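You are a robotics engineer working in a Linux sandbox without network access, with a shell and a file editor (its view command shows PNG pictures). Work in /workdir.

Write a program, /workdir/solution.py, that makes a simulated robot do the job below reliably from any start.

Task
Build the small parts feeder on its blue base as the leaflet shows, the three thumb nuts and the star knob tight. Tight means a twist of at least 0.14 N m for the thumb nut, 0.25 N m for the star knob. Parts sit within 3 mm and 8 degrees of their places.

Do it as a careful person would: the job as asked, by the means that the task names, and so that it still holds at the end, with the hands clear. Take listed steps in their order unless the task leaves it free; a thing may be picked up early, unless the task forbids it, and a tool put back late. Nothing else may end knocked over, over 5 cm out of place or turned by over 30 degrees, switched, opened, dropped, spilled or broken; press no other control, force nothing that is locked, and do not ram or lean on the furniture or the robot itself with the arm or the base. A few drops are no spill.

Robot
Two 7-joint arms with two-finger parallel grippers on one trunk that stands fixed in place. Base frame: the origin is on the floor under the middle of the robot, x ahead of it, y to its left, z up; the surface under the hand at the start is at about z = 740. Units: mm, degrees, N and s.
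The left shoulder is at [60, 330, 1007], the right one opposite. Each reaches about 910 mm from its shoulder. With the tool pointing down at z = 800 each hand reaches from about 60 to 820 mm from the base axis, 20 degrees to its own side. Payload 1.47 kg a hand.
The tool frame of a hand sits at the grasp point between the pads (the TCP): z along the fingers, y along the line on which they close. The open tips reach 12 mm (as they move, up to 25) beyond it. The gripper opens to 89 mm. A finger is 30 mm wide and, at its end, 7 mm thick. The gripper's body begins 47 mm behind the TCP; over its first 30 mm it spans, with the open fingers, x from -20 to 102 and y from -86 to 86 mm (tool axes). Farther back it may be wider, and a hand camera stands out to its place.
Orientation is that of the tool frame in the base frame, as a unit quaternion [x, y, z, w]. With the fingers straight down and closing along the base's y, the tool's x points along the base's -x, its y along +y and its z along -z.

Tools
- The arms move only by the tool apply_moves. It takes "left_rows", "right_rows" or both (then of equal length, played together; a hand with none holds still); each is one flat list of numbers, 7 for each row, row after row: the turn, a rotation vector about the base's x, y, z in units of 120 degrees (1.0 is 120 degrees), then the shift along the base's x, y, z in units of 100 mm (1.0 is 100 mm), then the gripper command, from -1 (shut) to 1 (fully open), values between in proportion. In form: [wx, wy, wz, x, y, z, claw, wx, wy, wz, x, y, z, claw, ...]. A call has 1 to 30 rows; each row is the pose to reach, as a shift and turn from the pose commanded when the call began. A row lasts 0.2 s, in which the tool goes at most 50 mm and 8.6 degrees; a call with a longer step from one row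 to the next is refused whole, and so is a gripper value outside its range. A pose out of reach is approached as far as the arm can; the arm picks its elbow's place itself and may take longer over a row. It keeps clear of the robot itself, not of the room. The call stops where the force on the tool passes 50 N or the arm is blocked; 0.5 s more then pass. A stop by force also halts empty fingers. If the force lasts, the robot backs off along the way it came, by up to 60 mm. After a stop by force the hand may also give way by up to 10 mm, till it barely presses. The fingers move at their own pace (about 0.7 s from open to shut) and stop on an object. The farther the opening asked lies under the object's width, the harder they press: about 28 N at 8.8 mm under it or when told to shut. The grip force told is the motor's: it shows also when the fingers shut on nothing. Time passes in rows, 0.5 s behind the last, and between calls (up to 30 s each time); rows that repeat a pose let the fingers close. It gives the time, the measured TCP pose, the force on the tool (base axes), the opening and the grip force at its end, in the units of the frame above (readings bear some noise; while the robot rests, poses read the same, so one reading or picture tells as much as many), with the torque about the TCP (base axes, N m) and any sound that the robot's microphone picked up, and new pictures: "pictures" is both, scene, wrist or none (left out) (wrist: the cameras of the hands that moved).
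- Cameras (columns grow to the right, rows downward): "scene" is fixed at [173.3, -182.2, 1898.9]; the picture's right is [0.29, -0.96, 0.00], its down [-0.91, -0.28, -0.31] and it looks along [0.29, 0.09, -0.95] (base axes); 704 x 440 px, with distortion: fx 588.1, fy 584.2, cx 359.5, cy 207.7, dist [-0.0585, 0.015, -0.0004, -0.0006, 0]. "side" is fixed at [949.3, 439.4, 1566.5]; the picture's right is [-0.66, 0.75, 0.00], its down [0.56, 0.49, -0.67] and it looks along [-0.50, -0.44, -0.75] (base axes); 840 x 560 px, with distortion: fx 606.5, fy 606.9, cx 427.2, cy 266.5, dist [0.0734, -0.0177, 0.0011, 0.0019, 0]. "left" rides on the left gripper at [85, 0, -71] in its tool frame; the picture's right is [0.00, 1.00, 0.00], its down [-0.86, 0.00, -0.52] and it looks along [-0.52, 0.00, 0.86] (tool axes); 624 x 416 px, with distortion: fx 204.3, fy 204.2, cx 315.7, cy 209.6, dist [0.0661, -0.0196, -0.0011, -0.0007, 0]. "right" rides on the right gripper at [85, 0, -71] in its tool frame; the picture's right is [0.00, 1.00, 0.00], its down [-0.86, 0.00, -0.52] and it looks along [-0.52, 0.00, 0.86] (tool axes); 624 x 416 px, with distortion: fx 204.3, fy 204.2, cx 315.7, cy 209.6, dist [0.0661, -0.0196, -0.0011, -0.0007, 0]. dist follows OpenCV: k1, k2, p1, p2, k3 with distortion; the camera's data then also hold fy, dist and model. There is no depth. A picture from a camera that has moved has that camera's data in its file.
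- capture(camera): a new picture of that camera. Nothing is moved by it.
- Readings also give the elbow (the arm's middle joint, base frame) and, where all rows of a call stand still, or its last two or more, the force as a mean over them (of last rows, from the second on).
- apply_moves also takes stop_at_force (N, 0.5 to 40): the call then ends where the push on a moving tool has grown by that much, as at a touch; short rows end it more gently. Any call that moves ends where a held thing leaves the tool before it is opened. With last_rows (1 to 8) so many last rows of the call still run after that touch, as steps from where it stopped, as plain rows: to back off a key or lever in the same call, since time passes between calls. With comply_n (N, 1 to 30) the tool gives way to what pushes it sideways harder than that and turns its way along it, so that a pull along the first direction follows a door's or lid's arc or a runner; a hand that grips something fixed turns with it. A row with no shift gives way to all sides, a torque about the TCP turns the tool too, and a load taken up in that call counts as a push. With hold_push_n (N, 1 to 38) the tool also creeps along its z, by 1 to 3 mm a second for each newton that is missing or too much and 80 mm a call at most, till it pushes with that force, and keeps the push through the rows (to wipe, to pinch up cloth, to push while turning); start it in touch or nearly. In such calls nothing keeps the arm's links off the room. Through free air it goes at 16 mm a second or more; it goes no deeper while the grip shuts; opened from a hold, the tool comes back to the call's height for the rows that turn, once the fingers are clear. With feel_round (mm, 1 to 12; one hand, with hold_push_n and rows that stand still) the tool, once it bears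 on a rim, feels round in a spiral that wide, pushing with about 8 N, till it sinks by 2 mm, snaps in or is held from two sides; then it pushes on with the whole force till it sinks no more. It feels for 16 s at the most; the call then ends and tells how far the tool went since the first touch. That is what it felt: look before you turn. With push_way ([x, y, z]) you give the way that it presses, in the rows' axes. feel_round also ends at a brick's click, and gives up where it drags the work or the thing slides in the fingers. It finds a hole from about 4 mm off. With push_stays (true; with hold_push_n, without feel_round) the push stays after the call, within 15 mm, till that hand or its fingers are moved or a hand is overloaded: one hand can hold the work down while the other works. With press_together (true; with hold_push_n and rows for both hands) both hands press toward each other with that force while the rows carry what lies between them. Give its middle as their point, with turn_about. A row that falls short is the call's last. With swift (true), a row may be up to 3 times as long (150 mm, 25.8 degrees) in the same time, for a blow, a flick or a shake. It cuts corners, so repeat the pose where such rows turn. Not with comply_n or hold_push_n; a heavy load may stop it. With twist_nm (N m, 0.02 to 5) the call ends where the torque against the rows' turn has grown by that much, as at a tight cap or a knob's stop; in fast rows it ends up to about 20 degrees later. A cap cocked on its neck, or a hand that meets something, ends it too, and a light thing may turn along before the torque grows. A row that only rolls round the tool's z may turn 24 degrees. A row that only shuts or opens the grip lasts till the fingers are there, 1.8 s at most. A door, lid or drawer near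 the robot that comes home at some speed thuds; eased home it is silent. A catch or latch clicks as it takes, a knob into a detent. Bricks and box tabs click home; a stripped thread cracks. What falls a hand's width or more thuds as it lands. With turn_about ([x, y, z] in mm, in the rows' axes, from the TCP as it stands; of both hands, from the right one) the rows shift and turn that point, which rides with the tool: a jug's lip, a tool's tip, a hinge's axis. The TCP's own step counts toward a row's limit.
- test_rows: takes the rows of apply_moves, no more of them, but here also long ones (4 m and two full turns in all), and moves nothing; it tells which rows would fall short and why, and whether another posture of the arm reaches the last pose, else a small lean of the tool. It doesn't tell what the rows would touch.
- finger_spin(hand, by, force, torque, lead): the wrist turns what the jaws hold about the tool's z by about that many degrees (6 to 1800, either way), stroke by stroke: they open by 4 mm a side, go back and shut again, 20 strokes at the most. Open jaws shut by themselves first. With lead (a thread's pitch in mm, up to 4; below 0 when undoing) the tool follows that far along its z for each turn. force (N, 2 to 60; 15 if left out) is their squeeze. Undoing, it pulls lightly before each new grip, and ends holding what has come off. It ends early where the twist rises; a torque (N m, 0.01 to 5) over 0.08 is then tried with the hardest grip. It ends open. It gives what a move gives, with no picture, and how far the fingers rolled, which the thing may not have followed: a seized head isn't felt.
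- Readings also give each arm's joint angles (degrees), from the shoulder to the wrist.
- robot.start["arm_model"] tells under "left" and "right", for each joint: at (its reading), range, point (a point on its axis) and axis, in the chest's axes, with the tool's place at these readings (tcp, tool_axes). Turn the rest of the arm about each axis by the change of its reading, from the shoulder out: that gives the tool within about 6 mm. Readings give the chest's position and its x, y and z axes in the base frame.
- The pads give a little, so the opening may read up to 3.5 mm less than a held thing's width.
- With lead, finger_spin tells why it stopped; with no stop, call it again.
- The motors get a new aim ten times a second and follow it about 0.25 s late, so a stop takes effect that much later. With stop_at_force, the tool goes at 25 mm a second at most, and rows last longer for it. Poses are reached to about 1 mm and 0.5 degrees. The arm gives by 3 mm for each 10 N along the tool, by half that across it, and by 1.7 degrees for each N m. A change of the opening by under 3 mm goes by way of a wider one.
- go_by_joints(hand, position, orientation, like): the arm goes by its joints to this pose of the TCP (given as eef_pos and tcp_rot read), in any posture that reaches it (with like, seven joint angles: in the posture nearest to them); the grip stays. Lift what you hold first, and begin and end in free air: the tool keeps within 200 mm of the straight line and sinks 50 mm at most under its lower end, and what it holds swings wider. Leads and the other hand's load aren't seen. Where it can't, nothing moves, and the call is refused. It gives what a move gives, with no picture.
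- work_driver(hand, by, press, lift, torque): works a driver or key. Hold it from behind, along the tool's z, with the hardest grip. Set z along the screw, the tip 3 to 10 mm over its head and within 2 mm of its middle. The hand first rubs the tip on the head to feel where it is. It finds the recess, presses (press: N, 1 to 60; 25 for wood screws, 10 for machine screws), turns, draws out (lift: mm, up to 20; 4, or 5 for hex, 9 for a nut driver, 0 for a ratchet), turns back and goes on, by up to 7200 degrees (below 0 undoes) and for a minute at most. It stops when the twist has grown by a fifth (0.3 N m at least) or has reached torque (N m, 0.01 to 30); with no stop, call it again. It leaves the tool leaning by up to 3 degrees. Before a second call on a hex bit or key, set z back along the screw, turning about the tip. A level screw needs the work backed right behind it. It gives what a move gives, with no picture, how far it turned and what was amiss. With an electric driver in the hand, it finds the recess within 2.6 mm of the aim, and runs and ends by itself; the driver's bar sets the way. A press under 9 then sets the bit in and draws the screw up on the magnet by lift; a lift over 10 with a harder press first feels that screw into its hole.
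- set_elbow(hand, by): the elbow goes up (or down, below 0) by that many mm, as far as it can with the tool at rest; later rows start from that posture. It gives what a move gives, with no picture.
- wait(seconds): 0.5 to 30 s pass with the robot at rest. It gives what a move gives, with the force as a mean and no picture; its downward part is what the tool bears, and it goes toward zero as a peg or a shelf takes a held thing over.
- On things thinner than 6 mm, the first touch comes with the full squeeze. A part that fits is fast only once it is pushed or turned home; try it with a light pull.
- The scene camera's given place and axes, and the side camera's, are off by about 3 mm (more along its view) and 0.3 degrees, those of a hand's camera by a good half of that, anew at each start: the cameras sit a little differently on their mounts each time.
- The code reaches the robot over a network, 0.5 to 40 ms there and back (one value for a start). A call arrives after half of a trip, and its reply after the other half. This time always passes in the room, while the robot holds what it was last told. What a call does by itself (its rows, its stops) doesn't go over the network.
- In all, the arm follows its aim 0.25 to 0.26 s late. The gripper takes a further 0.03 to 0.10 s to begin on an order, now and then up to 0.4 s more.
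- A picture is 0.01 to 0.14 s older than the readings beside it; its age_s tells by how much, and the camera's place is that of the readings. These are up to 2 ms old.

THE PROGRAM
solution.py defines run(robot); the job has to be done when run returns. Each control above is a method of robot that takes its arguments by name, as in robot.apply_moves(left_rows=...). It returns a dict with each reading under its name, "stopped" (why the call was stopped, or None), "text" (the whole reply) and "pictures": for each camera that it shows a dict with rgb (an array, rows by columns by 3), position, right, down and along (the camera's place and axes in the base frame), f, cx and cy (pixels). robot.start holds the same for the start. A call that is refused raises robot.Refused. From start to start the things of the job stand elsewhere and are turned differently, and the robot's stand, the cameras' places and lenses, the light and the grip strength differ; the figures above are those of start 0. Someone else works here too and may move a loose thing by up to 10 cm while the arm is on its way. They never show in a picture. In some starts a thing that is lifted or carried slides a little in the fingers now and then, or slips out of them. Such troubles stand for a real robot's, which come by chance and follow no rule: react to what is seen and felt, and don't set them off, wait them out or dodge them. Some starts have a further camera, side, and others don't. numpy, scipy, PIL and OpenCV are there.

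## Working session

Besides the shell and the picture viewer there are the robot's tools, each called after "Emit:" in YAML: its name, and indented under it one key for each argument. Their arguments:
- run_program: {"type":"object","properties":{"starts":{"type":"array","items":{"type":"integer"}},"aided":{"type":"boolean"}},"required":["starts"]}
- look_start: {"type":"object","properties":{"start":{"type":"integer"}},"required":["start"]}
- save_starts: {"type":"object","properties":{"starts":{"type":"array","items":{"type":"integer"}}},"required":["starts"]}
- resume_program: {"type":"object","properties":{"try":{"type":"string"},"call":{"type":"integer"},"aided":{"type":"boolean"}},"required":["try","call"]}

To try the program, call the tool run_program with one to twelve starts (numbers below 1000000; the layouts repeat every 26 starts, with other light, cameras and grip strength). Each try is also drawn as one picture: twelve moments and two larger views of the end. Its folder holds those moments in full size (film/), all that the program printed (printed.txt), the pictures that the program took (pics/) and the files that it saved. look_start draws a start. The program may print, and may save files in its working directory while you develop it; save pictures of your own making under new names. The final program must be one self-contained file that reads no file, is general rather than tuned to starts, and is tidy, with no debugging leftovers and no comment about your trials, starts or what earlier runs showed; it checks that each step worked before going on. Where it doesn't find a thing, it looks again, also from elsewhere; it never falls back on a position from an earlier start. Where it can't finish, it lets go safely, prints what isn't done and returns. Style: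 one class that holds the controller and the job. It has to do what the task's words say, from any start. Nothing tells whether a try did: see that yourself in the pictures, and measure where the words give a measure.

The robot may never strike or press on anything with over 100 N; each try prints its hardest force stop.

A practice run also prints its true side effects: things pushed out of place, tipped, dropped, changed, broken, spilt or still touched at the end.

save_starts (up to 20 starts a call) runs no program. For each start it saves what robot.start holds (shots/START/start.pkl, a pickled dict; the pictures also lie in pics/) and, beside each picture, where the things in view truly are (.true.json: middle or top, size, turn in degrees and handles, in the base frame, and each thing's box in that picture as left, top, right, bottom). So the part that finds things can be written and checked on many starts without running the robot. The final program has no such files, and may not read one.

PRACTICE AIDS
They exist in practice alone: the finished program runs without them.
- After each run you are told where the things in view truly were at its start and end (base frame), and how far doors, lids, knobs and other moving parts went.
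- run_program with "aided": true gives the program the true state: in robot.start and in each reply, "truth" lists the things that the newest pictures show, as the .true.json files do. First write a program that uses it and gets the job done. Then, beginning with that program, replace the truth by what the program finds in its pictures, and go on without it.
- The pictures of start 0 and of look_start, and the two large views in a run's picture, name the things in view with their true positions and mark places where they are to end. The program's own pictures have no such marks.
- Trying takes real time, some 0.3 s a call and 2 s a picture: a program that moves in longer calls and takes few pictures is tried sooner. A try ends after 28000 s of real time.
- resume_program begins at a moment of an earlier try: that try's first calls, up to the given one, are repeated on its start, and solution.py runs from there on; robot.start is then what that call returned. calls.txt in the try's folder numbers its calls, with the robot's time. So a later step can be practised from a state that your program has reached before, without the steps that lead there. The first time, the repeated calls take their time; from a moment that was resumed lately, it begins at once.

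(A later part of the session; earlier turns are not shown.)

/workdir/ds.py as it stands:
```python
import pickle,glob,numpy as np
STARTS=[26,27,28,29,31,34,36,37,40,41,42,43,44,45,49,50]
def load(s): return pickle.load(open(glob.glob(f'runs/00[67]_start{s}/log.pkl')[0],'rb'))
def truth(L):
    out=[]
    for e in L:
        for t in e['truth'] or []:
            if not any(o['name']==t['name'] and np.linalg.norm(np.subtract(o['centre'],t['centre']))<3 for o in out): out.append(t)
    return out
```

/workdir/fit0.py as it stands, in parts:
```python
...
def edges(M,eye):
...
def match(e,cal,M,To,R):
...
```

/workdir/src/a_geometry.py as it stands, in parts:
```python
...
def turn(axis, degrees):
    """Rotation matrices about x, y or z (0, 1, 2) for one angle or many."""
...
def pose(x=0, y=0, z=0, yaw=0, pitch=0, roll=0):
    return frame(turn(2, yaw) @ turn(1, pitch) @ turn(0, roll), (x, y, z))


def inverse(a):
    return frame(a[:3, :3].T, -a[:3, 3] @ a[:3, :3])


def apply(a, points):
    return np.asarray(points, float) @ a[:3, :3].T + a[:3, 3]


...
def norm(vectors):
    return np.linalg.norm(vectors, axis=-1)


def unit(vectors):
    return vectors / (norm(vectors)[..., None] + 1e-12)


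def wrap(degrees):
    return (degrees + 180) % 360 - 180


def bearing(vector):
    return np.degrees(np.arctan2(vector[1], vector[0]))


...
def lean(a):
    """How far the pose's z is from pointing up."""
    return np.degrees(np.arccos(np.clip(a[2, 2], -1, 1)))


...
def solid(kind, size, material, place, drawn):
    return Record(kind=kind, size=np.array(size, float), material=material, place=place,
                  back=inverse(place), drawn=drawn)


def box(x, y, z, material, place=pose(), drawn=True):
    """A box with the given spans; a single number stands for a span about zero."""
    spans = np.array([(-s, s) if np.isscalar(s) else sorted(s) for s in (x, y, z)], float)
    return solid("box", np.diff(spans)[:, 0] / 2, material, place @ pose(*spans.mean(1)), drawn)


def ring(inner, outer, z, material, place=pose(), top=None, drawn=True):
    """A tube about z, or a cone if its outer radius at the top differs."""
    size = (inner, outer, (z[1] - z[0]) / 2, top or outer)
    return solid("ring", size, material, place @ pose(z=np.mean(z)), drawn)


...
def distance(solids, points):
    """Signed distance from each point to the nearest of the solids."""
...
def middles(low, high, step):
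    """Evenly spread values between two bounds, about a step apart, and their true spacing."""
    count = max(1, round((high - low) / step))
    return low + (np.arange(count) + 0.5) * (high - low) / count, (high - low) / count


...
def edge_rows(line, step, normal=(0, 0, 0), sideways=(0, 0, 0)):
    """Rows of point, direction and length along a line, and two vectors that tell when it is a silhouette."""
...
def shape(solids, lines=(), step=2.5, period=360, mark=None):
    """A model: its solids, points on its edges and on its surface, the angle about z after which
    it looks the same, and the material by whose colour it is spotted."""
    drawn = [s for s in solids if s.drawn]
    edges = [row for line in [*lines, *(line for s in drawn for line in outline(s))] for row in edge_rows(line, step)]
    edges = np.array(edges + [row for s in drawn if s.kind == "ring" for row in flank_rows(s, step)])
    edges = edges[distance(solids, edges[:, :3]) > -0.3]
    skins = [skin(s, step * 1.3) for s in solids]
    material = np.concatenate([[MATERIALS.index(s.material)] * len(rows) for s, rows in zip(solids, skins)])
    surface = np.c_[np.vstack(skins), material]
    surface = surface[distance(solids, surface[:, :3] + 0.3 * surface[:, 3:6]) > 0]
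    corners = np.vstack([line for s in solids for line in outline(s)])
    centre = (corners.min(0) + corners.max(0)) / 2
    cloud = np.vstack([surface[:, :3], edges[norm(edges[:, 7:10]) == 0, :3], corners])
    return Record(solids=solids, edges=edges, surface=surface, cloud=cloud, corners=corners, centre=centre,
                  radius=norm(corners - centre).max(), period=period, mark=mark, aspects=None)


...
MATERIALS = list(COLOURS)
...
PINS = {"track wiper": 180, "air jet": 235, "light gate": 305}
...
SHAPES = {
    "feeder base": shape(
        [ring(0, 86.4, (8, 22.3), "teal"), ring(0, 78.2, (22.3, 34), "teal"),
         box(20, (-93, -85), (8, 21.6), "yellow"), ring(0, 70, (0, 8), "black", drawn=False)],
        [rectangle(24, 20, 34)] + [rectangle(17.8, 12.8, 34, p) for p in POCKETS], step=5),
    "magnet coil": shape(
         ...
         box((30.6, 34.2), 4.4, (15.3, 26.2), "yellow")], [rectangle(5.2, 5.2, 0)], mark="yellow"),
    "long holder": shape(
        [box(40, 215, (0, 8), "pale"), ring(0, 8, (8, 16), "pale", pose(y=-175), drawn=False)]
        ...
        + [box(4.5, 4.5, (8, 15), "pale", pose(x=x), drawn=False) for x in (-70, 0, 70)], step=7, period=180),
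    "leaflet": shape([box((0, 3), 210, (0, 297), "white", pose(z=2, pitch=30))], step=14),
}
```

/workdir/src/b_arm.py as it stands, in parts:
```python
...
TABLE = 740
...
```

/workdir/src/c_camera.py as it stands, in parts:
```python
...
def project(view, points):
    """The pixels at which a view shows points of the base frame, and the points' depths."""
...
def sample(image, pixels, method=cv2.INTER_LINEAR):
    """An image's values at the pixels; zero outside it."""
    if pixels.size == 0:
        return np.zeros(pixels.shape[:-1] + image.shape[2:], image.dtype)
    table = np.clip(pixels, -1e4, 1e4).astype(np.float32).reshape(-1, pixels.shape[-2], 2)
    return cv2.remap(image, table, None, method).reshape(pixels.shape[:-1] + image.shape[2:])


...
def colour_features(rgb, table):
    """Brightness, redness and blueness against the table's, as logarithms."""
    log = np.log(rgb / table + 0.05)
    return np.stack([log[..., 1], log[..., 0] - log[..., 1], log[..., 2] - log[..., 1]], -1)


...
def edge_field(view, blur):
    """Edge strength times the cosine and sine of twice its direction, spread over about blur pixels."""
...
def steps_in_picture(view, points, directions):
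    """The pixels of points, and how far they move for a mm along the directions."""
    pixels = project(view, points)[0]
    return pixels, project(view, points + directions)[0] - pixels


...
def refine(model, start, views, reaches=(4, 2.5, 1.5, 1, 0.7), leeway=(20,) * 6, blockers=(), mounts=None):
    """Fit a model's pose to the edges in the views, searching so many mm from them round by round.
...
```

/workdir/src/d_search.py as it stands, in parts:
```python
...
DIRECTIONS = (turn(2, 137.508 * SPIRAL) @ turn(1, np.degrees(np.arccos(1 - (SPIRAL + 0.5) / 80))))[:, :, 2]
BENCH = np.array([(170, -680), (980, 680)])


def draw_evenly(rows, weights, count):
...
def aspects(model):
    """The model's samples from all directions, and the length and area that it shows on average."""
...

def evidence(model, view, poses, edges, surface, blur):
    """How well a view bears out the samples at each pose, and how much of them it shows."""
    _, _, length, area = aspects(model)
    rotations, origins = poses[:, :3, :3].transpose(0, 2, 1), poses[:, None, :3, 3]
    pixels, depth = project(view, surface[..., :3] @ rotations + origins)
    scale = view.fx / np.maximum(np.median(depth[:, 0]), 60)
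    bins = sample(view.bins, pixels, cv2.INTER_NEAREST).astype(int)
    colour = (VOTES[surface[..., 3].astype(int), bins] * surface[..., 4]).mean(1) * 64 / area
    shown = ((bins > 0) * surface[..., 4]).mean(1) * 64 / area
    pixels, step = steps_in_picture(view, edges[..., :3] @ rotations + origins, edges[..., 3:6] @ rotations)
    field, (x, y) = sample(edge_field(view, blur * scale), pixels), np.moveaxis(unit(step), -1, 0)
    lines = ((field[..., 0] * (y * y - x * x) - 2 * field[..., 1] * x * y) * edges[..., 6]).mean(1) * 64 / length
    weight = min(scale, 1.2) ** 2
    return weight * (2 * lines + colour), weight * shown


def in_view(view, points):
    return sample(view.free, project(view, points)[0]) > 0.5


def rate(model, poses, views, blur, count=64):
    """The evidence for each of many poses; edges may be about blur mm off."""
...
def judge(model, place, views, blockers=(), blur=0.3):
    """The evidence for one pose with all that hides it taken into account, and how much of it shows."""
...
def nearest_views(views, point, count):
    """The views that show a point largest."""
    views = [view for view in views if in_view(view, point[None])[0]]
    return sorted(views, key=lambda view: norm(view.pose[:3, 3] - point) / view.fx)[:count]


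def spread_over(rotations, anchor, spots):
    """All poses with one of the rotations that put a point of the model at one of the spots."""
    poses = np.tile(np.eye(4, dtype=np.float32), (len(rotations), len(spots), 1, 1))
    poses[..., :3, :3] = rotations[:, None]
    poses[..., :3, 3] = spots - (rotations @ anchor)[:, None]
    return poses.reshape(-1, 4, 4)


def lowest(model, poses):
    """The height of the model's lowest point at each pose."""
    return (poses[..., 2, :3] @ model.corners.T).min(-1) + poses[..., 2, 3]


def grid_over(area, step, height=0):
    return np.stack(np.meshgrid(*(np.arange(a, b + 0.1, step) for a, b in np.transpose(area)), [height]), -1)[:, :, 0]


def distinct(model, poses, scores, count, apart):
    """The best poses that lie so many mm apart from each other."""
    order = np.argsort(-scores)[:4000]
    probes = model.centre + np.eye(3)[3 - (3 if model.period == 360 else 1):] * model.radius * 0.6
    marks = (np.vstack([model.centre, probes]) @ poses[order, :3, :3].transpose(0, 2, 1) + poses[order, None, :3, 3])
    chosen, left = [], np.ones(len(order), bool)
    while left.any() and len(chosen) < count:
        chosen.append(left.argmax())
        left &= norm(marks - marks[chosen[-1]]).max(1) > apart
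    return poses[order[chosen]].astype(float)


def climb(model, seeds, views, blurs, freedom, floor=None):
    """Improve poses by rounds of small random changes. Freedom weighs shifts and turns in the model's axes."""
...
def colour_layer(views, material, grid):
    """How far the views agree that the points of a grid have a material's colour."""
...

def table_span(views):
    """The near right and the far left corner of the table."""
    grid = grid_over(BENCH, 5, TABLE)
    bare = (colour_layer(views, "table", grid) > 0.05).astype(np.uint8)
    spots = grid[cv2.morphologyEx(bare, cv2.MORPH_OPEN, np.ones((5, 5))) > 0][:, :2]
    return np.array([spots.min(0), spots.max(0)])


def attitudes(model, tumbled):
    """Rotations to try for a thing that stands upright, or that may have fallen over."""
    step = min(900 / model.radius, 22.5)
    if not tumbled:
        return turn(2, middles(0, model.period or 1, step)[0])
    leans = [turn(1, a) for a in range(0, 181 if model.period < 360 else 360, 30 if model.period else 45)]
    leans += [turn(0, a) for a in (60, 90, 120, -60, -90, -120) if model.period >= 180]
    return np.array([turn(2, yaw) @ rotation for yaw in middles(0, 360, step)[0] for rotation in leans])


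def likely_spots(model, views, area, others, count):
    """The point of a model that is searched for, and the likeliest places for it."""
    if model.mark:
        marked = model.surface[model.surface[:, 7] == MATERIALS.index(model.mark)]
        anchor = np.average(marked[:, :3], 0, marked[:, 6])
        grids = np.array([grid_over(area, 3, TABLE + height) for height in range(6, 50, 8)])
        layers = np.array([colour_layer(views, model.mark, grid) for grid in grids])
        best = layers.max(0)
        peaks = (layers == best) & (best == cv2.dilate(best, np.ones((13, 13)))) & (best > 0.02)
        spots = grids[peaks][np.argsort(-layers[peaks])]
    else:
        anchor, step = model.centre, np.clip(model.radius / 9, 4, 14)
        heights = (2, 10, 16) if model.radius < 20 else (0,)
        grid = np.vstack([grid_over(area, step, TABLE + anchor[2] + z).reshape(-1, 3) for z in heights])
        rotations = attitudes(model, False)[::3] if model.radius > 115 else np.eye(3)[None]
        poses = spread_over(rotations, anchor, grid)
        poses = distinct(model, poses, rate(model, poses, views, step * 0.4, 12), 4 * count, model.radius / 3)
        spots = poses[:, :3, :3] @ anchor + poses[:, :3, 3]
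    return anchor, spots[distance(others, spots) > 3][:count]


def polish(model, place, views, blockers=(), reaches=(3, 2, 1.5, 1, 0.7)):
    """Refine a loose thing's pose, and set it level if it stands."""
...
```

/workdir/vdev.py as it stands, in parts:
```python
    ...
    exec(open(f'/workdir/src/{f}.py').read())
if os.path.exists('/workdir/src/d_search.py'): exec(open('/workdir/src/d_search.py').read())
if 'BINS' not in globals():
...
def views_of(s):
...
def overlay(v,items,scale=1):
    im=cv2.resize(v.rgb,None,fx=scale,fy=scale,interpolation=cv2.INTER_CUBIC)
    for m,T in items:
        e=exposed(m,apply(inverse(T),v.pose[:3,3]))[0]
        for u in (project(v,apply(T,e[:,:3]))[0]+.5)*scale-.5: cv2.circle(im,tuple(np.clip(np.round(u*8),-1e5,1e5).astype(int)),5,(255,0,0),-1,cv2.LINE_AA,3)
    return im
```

View /workdir/v/a.png

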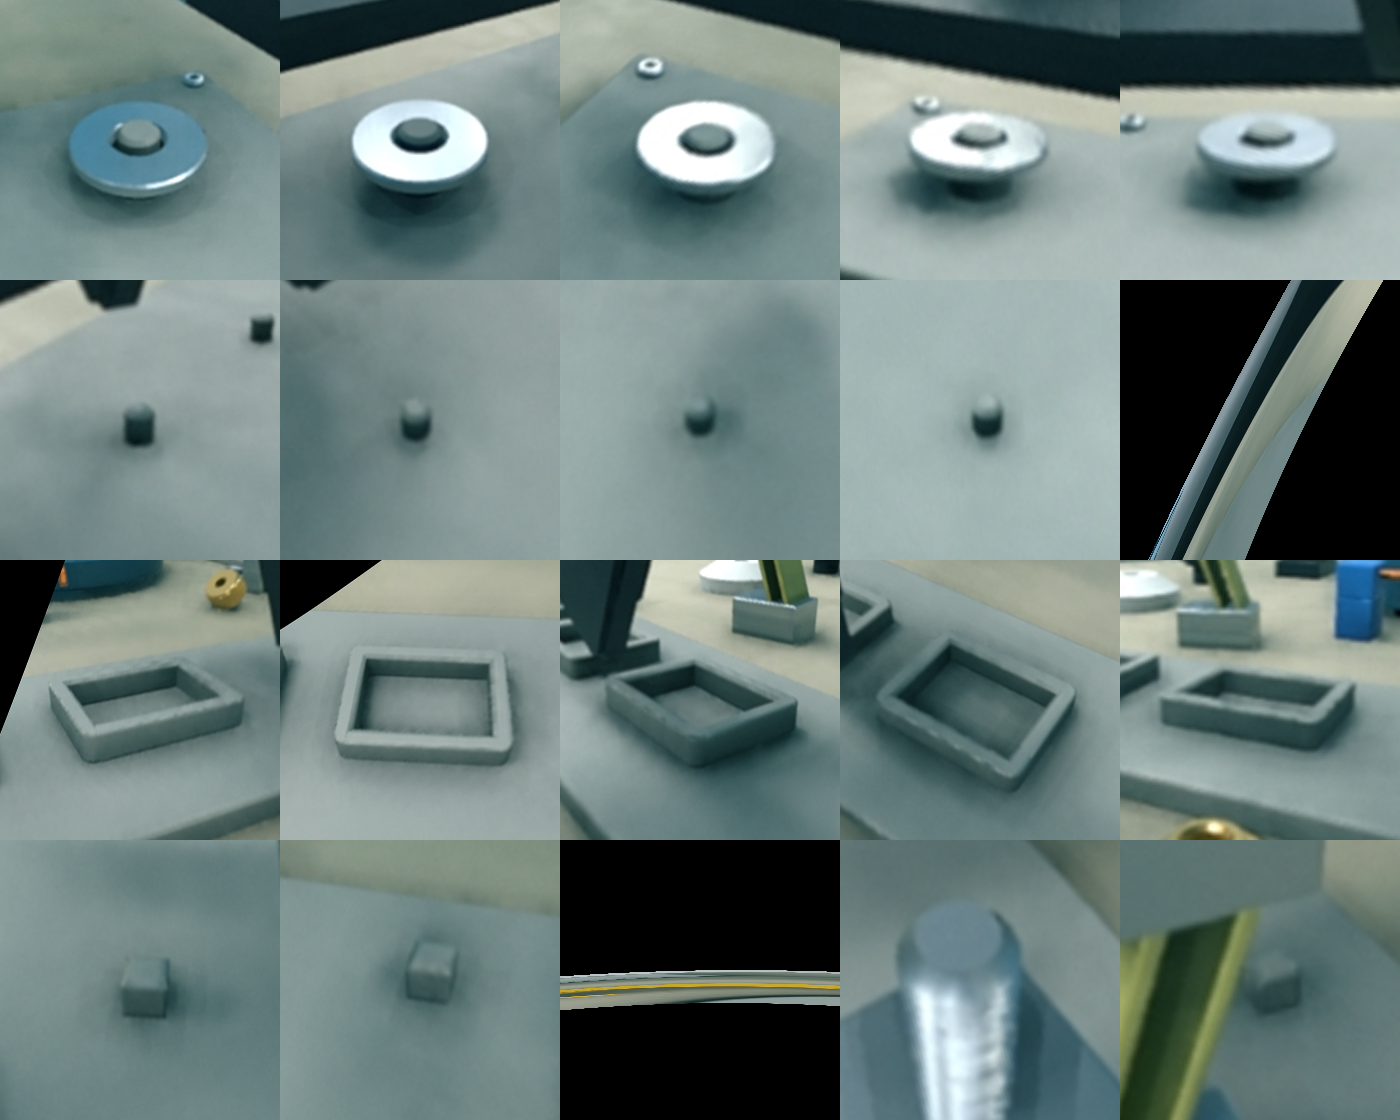

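```bash
cd /workdir && export OMP_NUM_THREADS=1 OPENBLAS_NUM_THREADS=1; python3 - <<'E'
import re
p='src/a_geometry.py';s=open(p).read()
a=s.index('    "long holder": shape(');b=s.index('    "leaflet": shape(')
s=s[:a]+'''    "holders": shape(
        [box(40, (-40, 390), (0, 8), "pale"), box((74, 296.5), (-30, 45), (0, 8), "pale"),
         ring(0, 8, (8, 16), "pale", drawn=False), ring(0, 4.5, (16, 20), "pale", drawn=False)]
        + [box(x, y, (8, 13.5), "pale", pose(y=middle)) for middle in (228, 290.5, 353)
           for x, y in (((-16.5, -12.5), 21.5), ((12.5, 16.5), 21.5), (12.5, (-21.5, -17.5)), (12.5, (17.5, 21.5)))]
        + [ring(0, 2.4, (8, 13), "pale", pose(y=y), drawn=False) for y in (56, 108, 160)]
        + [box(3.6, 3.6, (8, 15), "pale", pose(x=x), drawn=False) for x in (114, 184, 254)], step=6, period=None),
    "leaflet": shape([box((0, 3), 210, (0, 297), "white", pose(z=2, pitch=30))], step=14, period=None),
}
'''
s=s.replace('''it looks the same, and the material by whose colour it is spotted."""''','''it looks the same (None for fixtures, which face the robot), and the material by which it is spotted."""''')
open(p,'w').write(s)

p='src/d_search.py';s=open(p).read()
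a=s.index('def evidence(');b=s.index('def in_view(')
s=s[:a]+'''def edge_match(view, poses, edges, blur):
    """For each pose and edge sample, how strongly the picture shows such an edge within blur pixels."""
    rotations = poses[:, :3, :3].transpose(0, 2, 1)
    pixels, step = steps_in_picture(view, edges[..., :3] @ rotations + poses[:, None, :3, 3], edges[..., 3:6] @ rotations)
    field, (x, y) = sample(edge_field(view, blur), pixels), np.moveaxis(unit(step), -1, 0)
    return field[..., 0] * (y * y - x * x) - 2 * field[..., 1] * x * y - CHANCE_EDGE * sample(view.free, pixels)


def evidence(model, view, poses, edges, surface, blur):
    """How well a view bears out the samples at each pose, and how much of them it shows."""
    _, _, length, area = aspects(model)
    pixels, depth = project(view, surface[..., :3] @ poses[:, :3, :3].transpose(0, 2, 1) + poses[:, None, :3, 3])
    scale = view.fx / np.maximum(np.median(depth[:, 0]), 60)
    bins = sample(view.bins, pixels, cv2.INTER_NEAREST).astype(int)
    colour = (VOTES[surface[..., 3].astype(int), bins] * surface[..., 4]).mean(1) * 64 / area
    shown = ((bins > 0) * surface[..., 4]).mean(1) * 64 / area
    lines = (edge_match(view, poses, edges, blur * scale) * edges[..., 6]).mean(1) * 64 / length
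    weight = min(scale, 1.2) ** 2
    return weight * (2 * lines + colour), weight * shown


'''+s[b:]
s=s.replace("BENCH = np.array([(170, -680), (980, 680)])\n","BENCH = np.array([(170, -680), (980, 680)])\nCHANCE_EDGE = 0.12\n")
a=s.index('def table_span(')
s=s[:a]+'''def table_span(views):
    """The near right and the far left corner of the table."""
    grid = grid_over(BENCH, 5, TABLE)
    bare = cv2.morphologyEx((colour_layer(views, "table", grid) > 0.05).astype(np.uint8), cv2.MORPH_OPEN, np.ones((5, 5)))
    xs, ys = grid[0, bare.mean(0) > 0.2, 0], grid[bare.mean(1) > 0.2, 0, 1]
    return np.array([(xs.min(), ys.min()), (xs.max(), ys.max())])


def attitudes(model, tumbled):
    """Rotations to try for a thing that stands upright, or that may have fallen over."""
    step = min(900 / model.radius, 22.5)
    if model.period is None:
        return turn(2, middles(-12, 12, step)[0])
    if not tumbled:
        return turn(2, middles(0, model.period or 1, step)[0])
    leans = [turn(1, a) for a in range(0, 181 if model.period < 360 else 360, 30 if model.period else 45)]
    leans += [turn(0, a) for a in (60, 90, 120, -60, -90, -120) if model.period >= 180]
    return np.array([turn(2, yaw) @ rotation for yaw in middles(0, 360, step)[0] for rotation in leans])


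def anchor_of(model):
    """The point of a model that is searched for: the middle of its marking colour, or its centre."""
    if not model.mark:
        return model.centre
    marked = model.surface[model.surface[:, 7] == MATERIALS.index(model.mark)]
    return np.average(marked[:, :3], 0, marked[:, 6])


def likely_spots(model, views, area, others, count, heights=(0,)):
    """The likeliest places for a model's anchor, if it rests at one of the heights above the table."""
    anchor = anchor_of(model)
    if model.mark:
        levels = np.unique(np.add.outer(heights, range(6, 50, 8)) // 8 * 8 + 6)
        grids = np.array([grid_over(area, 3, TABLE + level) for level in levels])
        layers = np.array([colour_layer(views, model.mark, grid) for grid in grids])
        best = layers.max(0)
        peaks = (layers == best) & (best == cv2.dilate(best, np.ones((13, 13)))) & (best > 0.02)
        spots = grids[peaks][np.argsort(-layers[peaks])]
    else:
        step = np.clip(model.radius / 9, 4, 14)
        grid = np.vstack([grid_over(area, step, TABLE + anchor[2] + z).reshape(-1, 3) for z in heights])
        poses = spread_over(np.eye(3)[None] if model.period is not None else attitudes(model, False)[1::2], anchor, grid)
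        poses = distinct(model, poses, rate(model, poses, views, step * 0.4, 16), 4 * count, model.radius / 3)
        spots = poses[:, :3, :3] @ anchor + poses[:, :3, 3]
    return spots[distance(others, spots) > -1][:count]


def best_yaw(model, place, views):
    """Turn a nearly round thing about its axis till its few telling edges match."""
    around = unit(np.cross((0, 0, 1), model.edges[:, :3]))
    telling = model.edges[(np.abs((around * model.edges[:, 3:6]).sum(1)) < 0.9) & (norm(model.edges[:, 7:10]) == 0)]
    poses = np.array([place @ pose(yaw=a) for a in np.arange(0, model.period, 1)])
    total = 0
    for view in views:
        scale = view.fx / norm(view.pose[:3, 3] - place[:3, 3])
        total += min(scale, 1.2) ** 2 * edge_match(view, poses, telling, scale) @ telling[:, 6]
    return poses[np.argmax(total)]


def polish(model, place, views, blockers=(), reaches=(3, 2, 1.5, 1, 0.7)):
    """Refine a loose thing's pose, and set it level if it stands."""
    spin = 0.01 if model.period == 0 else 15
    if model.radius < 60:
        place = refine(model, place, views, reaches, (8, 8, 8, 15, 15, spin), blockers)
    if lean(place) > 9:
        return place
    place = pose(*apply(place, model.centre), yaw=bearing(place[:, 0])) @ pose(*-model.centre)
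    return refine(model, place, views, reaches, (8, 8, 8, 0.3, 0.3, spin), blockers)


def misfit(model, place, others):
    """How many mm a thing would float above what bears it, or lie inside the table."""
    points = apply(place, model.corners)
    low = points[:, 2].min()
    if low < TABLE:
        return TABLE - low
    feet = points[points[:, 2] < low + 1.5]
    drops = np.arange(0, 6, 0.5)
    borne = [min(low - TABLE - drop, distance(others, feet - (0, 0, drop)).min()) < 0.5 for drop in drops]
    return drops[np.argmax(borne)] if any(borne) else 6


def find_at(model, spot, views, others):
    """The best pose for a model whose anchor is near a spot, and how well the pictures agree with it."""
    views, anchor = nearest_views(views, spot, 7), anchor_of(model)
    small = model.radius < 60
    step = np.clip(model.radius / 7, 4, 12)
    window = grid_over(np.outer((-1, 1), (1, 1)) * step * (1 + (model.radius > 35)), step).reshape(-1, 3)
    poses = spread_over(attitudes(model, bool(model.mark)), anchor, spot + window)
    poses[:, 2, 3] += (TABLE + bool(model.mark) - lowest(model, poses)).clip(0)
    seeds = distinct(model, poses, rate(model, poses, views, step * 0.5, 24), 14 if small else 6, step * 1.2)
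    freedom = (1, 1, 1, 1, 1, 1) if model.mark else (1, 1, small, 0, 0, 1)
    seeds, scores = climb(model, seeds, views, step * np.array([0.5, 0.4, 0.3, 0.2]), freedom, TABLE - 1)
    places = [polish(model, seed, views, others) for seed in distinct(model, seeds, scores, 4 if small else 2, 3)]
    if model.mark and model.period < 180:
        flip = pose(*anchor, pitch=180) @ pose(*-anchor)
        places += [polish(model, place @ flip, views, others) for place in places[:2]]
    elif model.period and not small:
        places += [polish(model, best_yaw(model, place, views), views, others) for place in places]
    ratings = np.array([judge(model, place, views, others) for place in places])
    doubts = np.array([0.05 * max(misfit(model, place, others) - 1.2, 0) for place in places])
    best = np.argmax(ratings[:, 0] - doubts * ratings[:, 1].max())
    return places[best], ratings[best, 0] / (ratings[best, 1] + 0.3) - doubts[best]
'''
s=s.replace("probes = model.centre + np.eye(3)[3 - (3 if model.period == 360 else 1):] * model.radius * 0.6","probes = model.centre + np.eye(3)[0 if model.period in (360, None) else 2:] * model.radius * 0.6")
open(p,'w').write(s)
E
cat > ev.py <<'E'
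from vdev import *
import pickle
O={**pickle.load(open('boot0.pkl','rb')),**pickle.load(open('boot1.pkl','rb'))}
ORDER=[('feeder base',1),('leaflet',1),('drive cover',1),('feeder bowl',1),('drive plate',1),('holders',1),('magnet coil',1),('spring pack',3),('light gate',1),('track wiper',1),('air jet',1),('thumb nut',3),('centre cone',1),('star knob',1),('clamp washer',1)]
def placed(m,T): return [solid(s.kind,s.size,s.material,T@s.place,False) for s in m.solids]
for s in map(int,sys.argv[1:]):
    V,T=views_of(s)
    for v in V: v.pose=v.given@O[s]['mounts'][v.camera]
    if os.environ.get('NOSIDE'): V=[v for v in V if v.camera!='side']
    area=table_span(V);others=[];found=[];line=f'{s} {area.tolist()} ';t00=time.time()
    w=[t for t in T if t['name']=='clamp washer'][0]['centre']
    for n,k in ORDER:
        m=SHAPES[n];t0=time.time()
        if n=='clamp washer': spots=[apply([P for a,P,q in found if a=='holders'][0],(0,0,17.5))]
        else: spots=likely_spots(m,V,area,others,k+2)
        t1=time.time()
        near=lambda p:[o for o in others if norm(o.place[:3,3]-p)<norm(o.size)+150]
        c=sorted([find_at(m,p,V,near(p)) for p in spots],key=lambda c:-c[1]);keep=[]
        for P,q in c:
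            if all(norm(apply(P,m.centre)-apply(K,m.centre))>m.radius*.6 for K,_ in keep): keep.append((P,q))
        line+=f'\n  {n}: '
        for P,q in keep[:k]:
            others+=placed(m,P);found.append((n,P,q));ctr=apply(P,m.centre)
            tt=[t for t in T if t['name'].endswith(n)]
            if tt:
                t=min(tt,key=lambda t:norm(ctr-t['centre']));e=norm(ctr-t['centre'])
                dy=wrap((bearing(P[:,0])-t['yaw']-180*(n in PINS))*360/m.period)*m.period/360 if m.period and t['tilt']<20 else 0
                line+=f'q{q:.2f} e{e:.1f} t{lean(P):.0f}/{t["tilt"]} y{dy:.0f}'+(' BAD' if e>(8 if n=='feeder bowl' else 3) or abs(lean(P)-t['tilt'])>8 or abs(dy)>6 else '')+'; '
            else: line+=f'q{q:.2f} {(P[:3,3]-(w[0],w[1],740)).round(1)} {bearing(P[:,0]):.1f} t{lean(P):.0f}; '
        line+=f' next {[round(float(q),2) for P,q in keep[k:]]} ({t1-t0:.1f}+{time.time()-t1:.1f}s)'
    print(line,round(time.time()-t00),flush=True)
    pickle.dump(found,open(f'v/found{s}.pkl','wb'))
    geo.wr(f'v/f{s}.png',overlay(V[0],[(SHAPES[n],P) for n,P,q in found],2))
E
(NOSIDE=1 python3 ev.py 40 26 > v/e0.txt 2>&1 &  NOSIDE=1 python3 ev.py 43 49 > v/e1.txt 2>&1; wait); cat v/e0.txt v/e1.txt
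```

```text
40 [[215.0, -620.0], [875.0, 565.0]] 
  feeder base: q1.70 e0.3 t0/0 y0;  next [] (1.3+4.4s)
  leaflet: q0.56 [364.6 246.3   0.2] -2.2 t0;  next [] (1.6+0.6s)
  drive cover: q1.44 e1.6 t0/0 y0;  next [0.41, 0.18] (1.1+1.7s)
  feeder bowl: q1.03 e2.1 t0/0 y1;  next [0.11, -0.36] (2.7+6.5s)
  drive plate: q1.42 e2.2 t0/0 y-1;  next [0.46] (1.4+4.3s)
  holders: q0.47 [ -1.1 -62.8  -0.6] -0.1 t0;  next [0.26, 0.11] (4.2+3.6s)
  magnet coil: q1.33 e1.1 t0/0 y0;  next [0.03] (0.9+3.7s)
  spring pack: q1.07 e1.1 t77/76 y0; q0.80 e0.8 t52/53 y0; q0.52 e1.6 t0/0 y-1;  next [] (0.7+6.4s)
  light gate: q1.48 e1.4 t31/31 y0;  next [-0.07] (0.8+3.9s)
  track wiper: q1.15 e1.3 t0/0 y2;  next [-0.47, -0.76] (0.7+3.0s)
  air jet: q1.28 e1.7 t89/90 y0;  next [-0.59, -0.6] (0.7+3.0s)
  thumb nut: q1.21 e1.7 t0/0 y0; q1.07 e4.6 t178/0 y0 BAD; q0.99 e2.1 t0/0 y0;  next [0.01, -0.47] (0.8+9.1s)
  centre cone: q1.73 e1.0 t0/0 y0;  next [0.88, 0.83] (0.7+4.0s)
  star knob: q0.65 [-103.8  261.     8.2] -51.2 t56;  next [0.57, 0.5] (0.5+6.9s)
  clamp washer: q-0.59 e54.4 t0/0 y0 BAD;  next [] (0.0+1.3s) 80
26 [[215.0, -675.0], [895.0, 515.0]] 
  feeder base: q1.72 e0.4 t0/0 y0;  next [] (0.7+3.5s)
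  leaflet: q0.42 [380.3  91.6  -0.4] 4.6 t0;  next [] (1.3+0.5s)
  drive cover: q1.57 e1.1 t0/0 y0;  next [0.27] (0.5+1.6s)
  feeder bowl: q1.10 e2.1 t0/0 y1;  next [0.05] (0.5+6.3s)
  drive plate: q1.42 e1.7 t0/0 y-1;  next [0.69] (0.7+3.1s)
  holders: q1.15 [439.7 -97.4  -1.5] 6.3 t0;  next [1.09] (1.2+2.2s)
  magnet coil: q1.24 e2.3 t0/0 y1;  next [-0.25, -0.97] (0.7+3.9s)
  spring pack: q0.87 e0.9 t91/90 y0; q0.84 e1.0 t0/0 y1; q0.77 e1.1 t0/0 y1;  next [] (0.7+5.4s)
  light gate: q1.23 e3.3 t92/90 y0 BAD;  next [-0.08, -0.33] (0.8+4.4s)
  track wiper: q1.12 e2.2 t0/0 y-0;  next [-0.72] (0.6+2.9s)
  air jet: q1.28 e0.8 t0/0 y-0;  next [] (0.5+1.3s)
  thumb nut: q1.34 e1.0 t41/43 y0; q1.16 e2.1 t0/0 y0; q1.12 e1.2 t176/180 y0;  next [0.26, -0.03] (0.7+5.2s)
  centre cone: q1.46 e2.1 t0/0 y0;  next [0.87] (0.5+4.2s)
  star knob: q0.82 [235.8 379.4   0.7] -73.6 t0;  next [0.58, 0.54] (0.5+4.3s)
  clamp washer: q0.38 e452.1 t0/0 y0 BAD;  next [] (0.0+0.3s) 59
43 [[215.0, -680.0], [880.0, 515.0]] 
  feeder base: q1.65 e0.5 t0/0 y-0;  next [] (1.4+4.4s)
  leaflet: q0.43 [348.4 223.4   0.5] -2.5 t0;  next [] (1.6+0.4s)
  drive cover: q1.38 e1.3 t0/0 y0;  next [0.3, 0.28] (1.1+1.6s)
  feeder bowl: q0.93 e2.5 t0/0 y-0;  next [-0.06] (2.9+5.8s)
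  drive plate: q1.18 e1.3 t0/0 y-1;  next [0.49] (1.3+2.5s)
  holders: q0.89 [381.2  55.3   1.7] -1.5 t0;  next [0.46] (4.2+3.1s)
  magnet coil: q1.20 e1.6 t0/0 y-0;  next [] (1.0+2.7s)
  spring pack: q0.59 e1.0 t91/90 y0; q0.58 e1.8 t0/0 y0; q0.34 e2.7 t0/0 y-0;  next [] (1.0+5.2s)
  light gate: q1.29 e1.9 t30/31 y0;  next [-0.18, -0.29] (0.8+3.9s)
  track wiper: q0.31 e1.6 t95/88 y0;  next [-0.83] (0.8+2.2s)
  air jet: q0.94 e1.9 t180/0 y-0 BAD;  next [-0.76] (0.7+2.3s)
  thumb nut: q0.94 e2.6 t82/90 y0; q0.93 e1.8 t0/0 y0; q0.90 e4.1 t173/0 y0 BAD;  next [0.05, 0.0] (0.6+7.7s)
  centre cone: q0.92 e276.4 t47/0 y0 BAD;  next [0.91, 0.78] (0.7+5.2s)
  star knob: q0.91 [104.7 408.4   0.8] 53.3 t0;  next [0.62, 0.6] (0.7+6.2s)
  clamp washer: q0.00 e383.2 t0/0 y0 BAD;  next [] (0.0+0.8s) 73
49 [[315.0, -570.0], [980.0, 615.0]] 
  feeder base: q1.78 e0.7 t0/0 y0;  next [] (0.8+3.9s)
  leaflet: q0.43 [376.  120.5   4.9] -6.7 t0;  next [-0.28] (1.0+0.9s)
  drive cover: q1.44 e0.5 t0/0 y0;  next [0.36, 0.29] (0.5+0.8s)
  feeder bowl: q1.12 e1.6 t0/0 y-0;  next [] (0.4+5.5s)
  drive plate: q1.37 e2.2 t0/0 y-1;  next [0.57] (0.8+3.2s)
  holders: q0.77 [393.2 -67.6   6.9] -6.8 t0;  next [0.27] (1.1+2.5s)
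  magnet coil: q1.38 e1.6 t0/0 y-0;  next [-0.78] (0.8+4.0s)
  spring pack: q0.83 e0.8 t0/0 y1; q0.79 e0.9 t0/0 y-3; q0.58 e1.5 t0/0 y-1;  next [0.1] (0.6+11.1s)
  light gate: q1.37 e0.9 t30/31 y0;  next [-0.07] (0.5+3.8s)
  track wiper: q1.14 e0.3 t87/90 y0;  next [0.0, -0.24] (0.8+2.0s)
  air jet: q1.49 e0.7 t90/90 y0;  next [-0.24, -0.24] (0.6+2.1s)
  thumb nut: q1.40 e0.3 t174/180 y0; q1.29 e1.7 t0/0 y0; q0.76 e1.2 t0/0 y0;  next [0.58, 0.03] (0.7+6.3s)
  centre cone: q1.81 e1.4 t0/0 y0;  next [0.89, 0.87] (0.5+3.8s)
  star knob: q0.49 [-57.  349.2   1.4] -6.4 t14;  next [0.41, -0.13] (0.6+5.1s)
  clamp washer: q0.00 e392.3 t0/0 y0 BAD;  next [] (0.0+0.5s) 65
```

```bash
cd /workdir && python3 -c "
import cv2,numpy as np
ims=[cv2.resize(cv2.imread(f'v/f{s}.png')[:, 100:1400],None,fx=.75,fy=.75,interpolation=cv2.INTER_AREA) for s in (40,26,43,49)]
cv2.imwrite('v/a.png',np.vstack([np.hstack(ims[:2]),np.hstack(ims[2:])]))"
```

```text
(no output)
```

View /workdir/v/a.png

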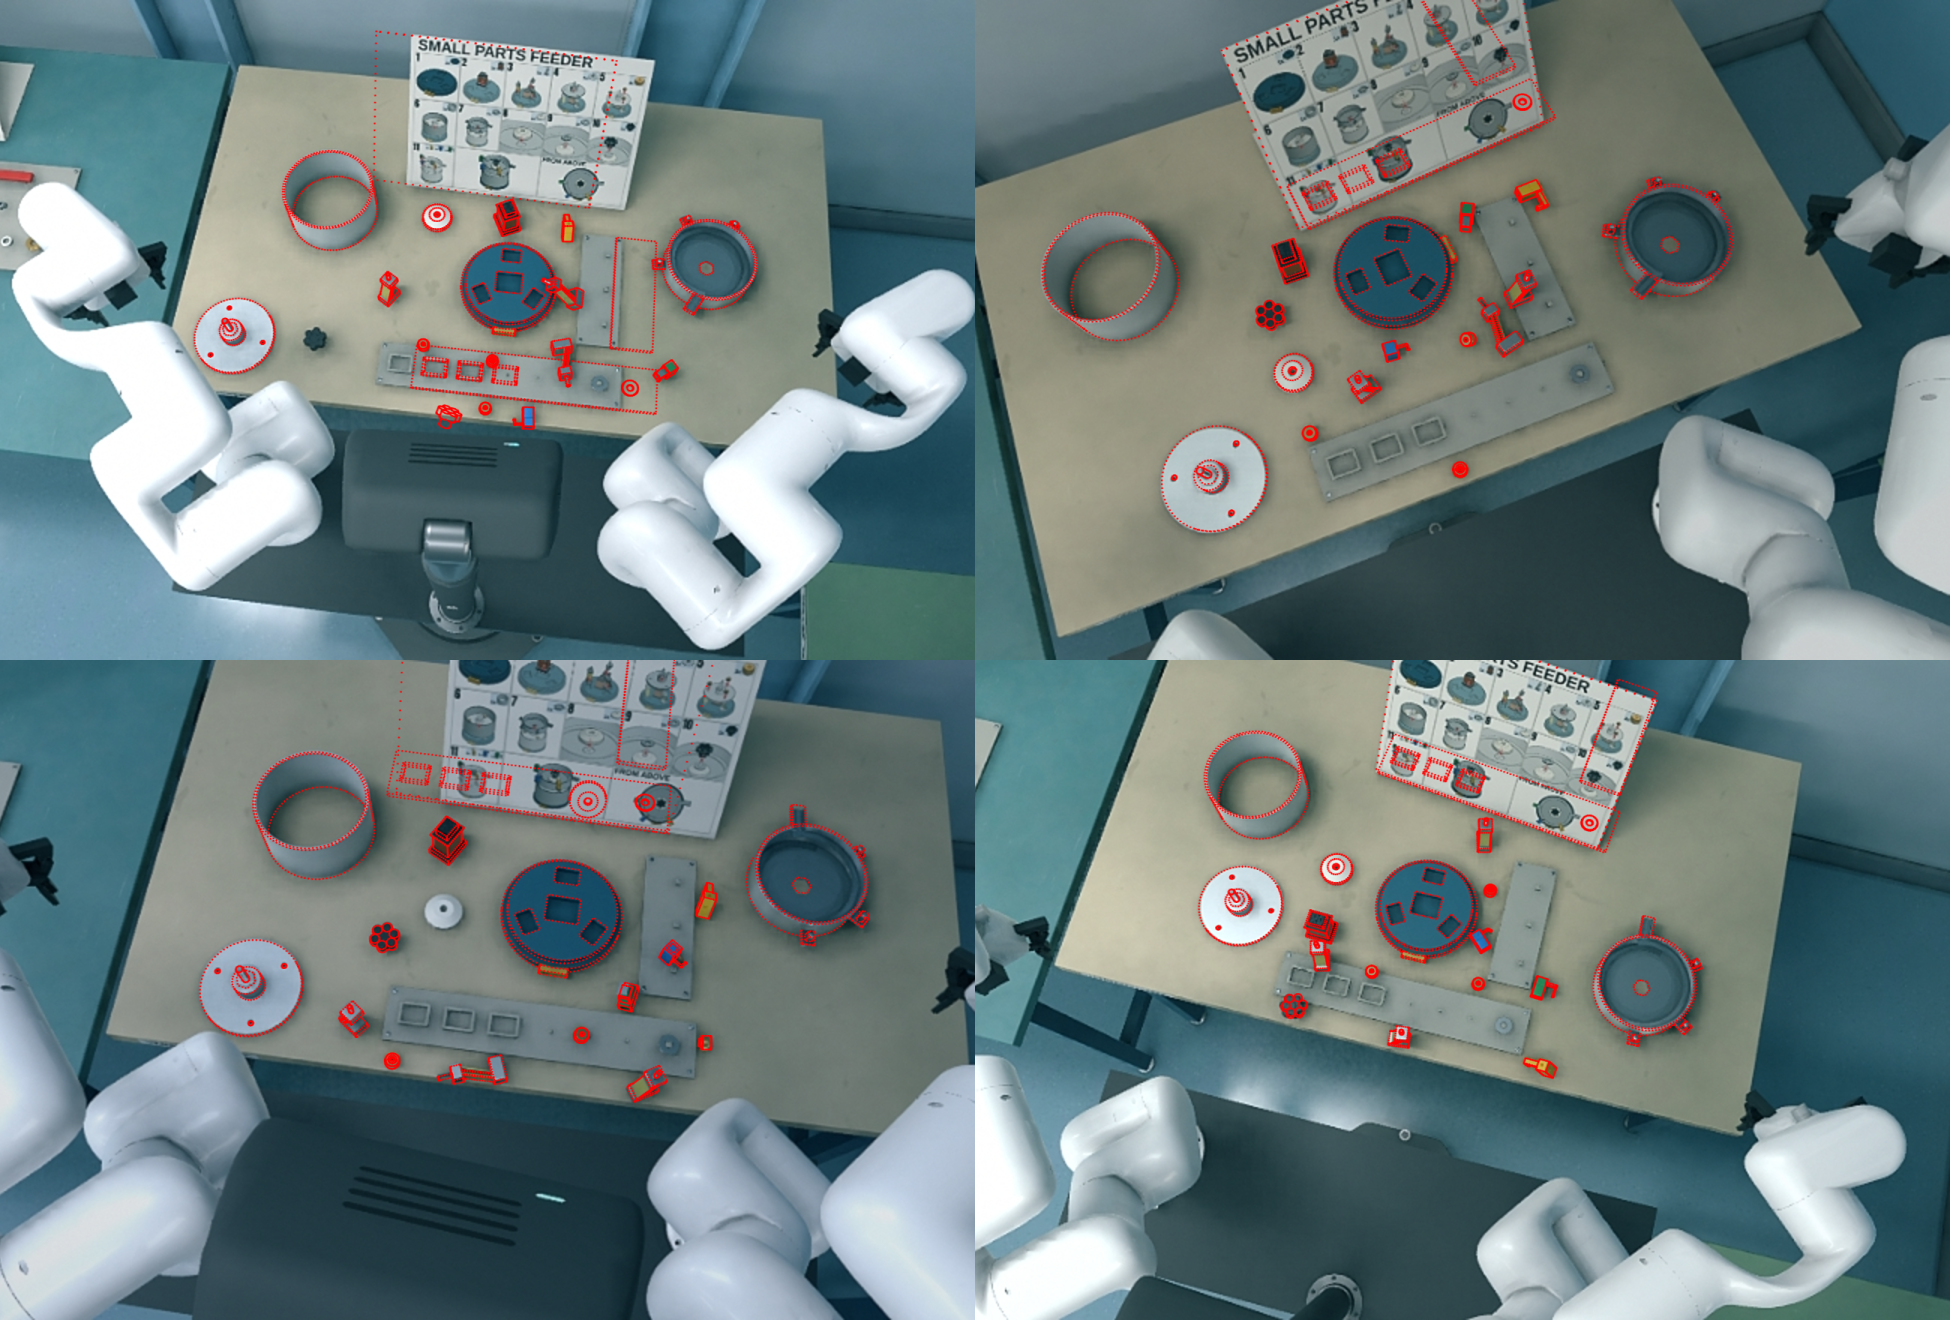

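```bash
cd /workdir && export OMP_NUM_THREADS=1 OPENBLAS_NUM_THREADS=1; cat > leaf.py <<'E'
from vdev import *
import pickle
from scipy.optimize import minimize
O={**pickle.load(open('boot0.pkl','rb')),**pickle.load(open('boot1.pkl','rb'))}
ims=[]
for s in (26,49):
    V,T=views_of(s)
    for v in V: v.pose=v.given@O[s]['mounts'][v.camera]
    P=[P for n,P,q in pickle.load(open(f'v/found{s}.pkl','rb')) if n=='leaflet'][0]
    def edges(p):
        A=P@pose(p[0],p[1],p[2],yaw=p[3],pitch=30+p[4]);w,h=210+p[5],297+p[6]
        return A,np.array(edge_rows(apply(A,[(0,-w,0),(0,w,0),(0,w,h),(0,-w,h),(0,-w,0)]),6))
    def f(p,blur):
        A,e=edges(p)
        return -sum((edge_match(v,np.eye(4)[None],e,blur*v.fx/norm(v.pose[:3,3]-A[:3,3]))).mean() for v in V)
    p=np.zeros(7)
    for blur in (10,6,3,1.5,1):
        p=minimize(f,p,args=(blur,),method='Nelder-Mead',options=dict(initial_simplex=np.vstack([p,p+np.diag([1,1,1,.3,.3,1,1])*blur]),maxfev=900)).x
        print(s,blur,p,f(p,blur))
    A,e=edges(p);print(A[:3,3])
    for v in [V[1],V[5],V[6],V[14]]:
        im=cv2.resize(v.rgb,(624,416));k=624/v.rgb.shape[1]
        for u in project(v,e[:,:3])[0]*k: cv2.circle(im,tuple(np.clip(np.round(u*8),-1e5,1e5).astype(int)),6,(255,0,0),-1,cv2.LINE_AA,3)
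        ims.append(im)
    F=[]
    for v in V:
        g=apply(A,[(0,y,z) for y in range(-200,200,5) for z in range(10,290,5)]);px=project(v,g)[0];ok=sample(v.free,px)>.99
        if (apply(inverse(A),v.pose[:3,3])[0]<-30): F.append(colour_features(sample(v.rgb,px)[ok].astype(float),v.ref))
    F=np.vstack(F);print(np.percentile(F,[5,25,50,75,95],axis=0))
geo.wr('v/a.png',geo.grid(ims,3))
E
python3 leaf.py
```

```text
26 10 [ 0.16 -1.78  2.01  1.31 -0.27 -1.16  5.94] -6.1393156
26 6 [-0.63 -1.98  2.79  1.46 -0.16  0.13  5.64] -4.8189054
26 3 [-1.25 -2.76  4.29  1.63  0.08  1.5   5.03] -3.427016
26 1.5 [-1.46 -2.74  6.04  1.59  0.35  1.35  3.87] -3.0209026
26 1 [-1.42 -2.71  6.27  1.62  0.44  1.31  3.57] -2.9061463
[ 671.1  -166.23  745.88]
[[-0.48 -0.26  0.08]
 [-0.11 -0.1   0.1 ]
 [ 0.12 -0.05  0.11]
 [ 0.23 -0.04  0.12]
 [ 0.31 -0.03  0.15]]
49 10 [-0.27 -1.62  0.46 -0.14 -0.23 -3.58  3.37] -4.2485375
49 6 [-1.92 -1.73  1.01 -0.02 -0.04 -1.47  4.18] -3.2401876
49 3 [-1.71 -0.48  1.99 -0.13 -0.09 -0.24  4.25] -2.361112
49 1.5 [-1.7  -0.17  2.61 -0.16 -0.01 -0.2   3.95] -2.1680923
49 1 [-1.57 -0.    2.65 -0.15  0.16  0.04  4.11] -2.0824153
[766.49 -34.35 747.59]
[[-0.53 -0.24  0.04]
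 [-0.11 -0.08  0.09]
 [ 0.17 -0.03  0.1 ]
 [ 0.28 -0.02  0.11]
 [ 0.33 -0.01  0.14]]
```

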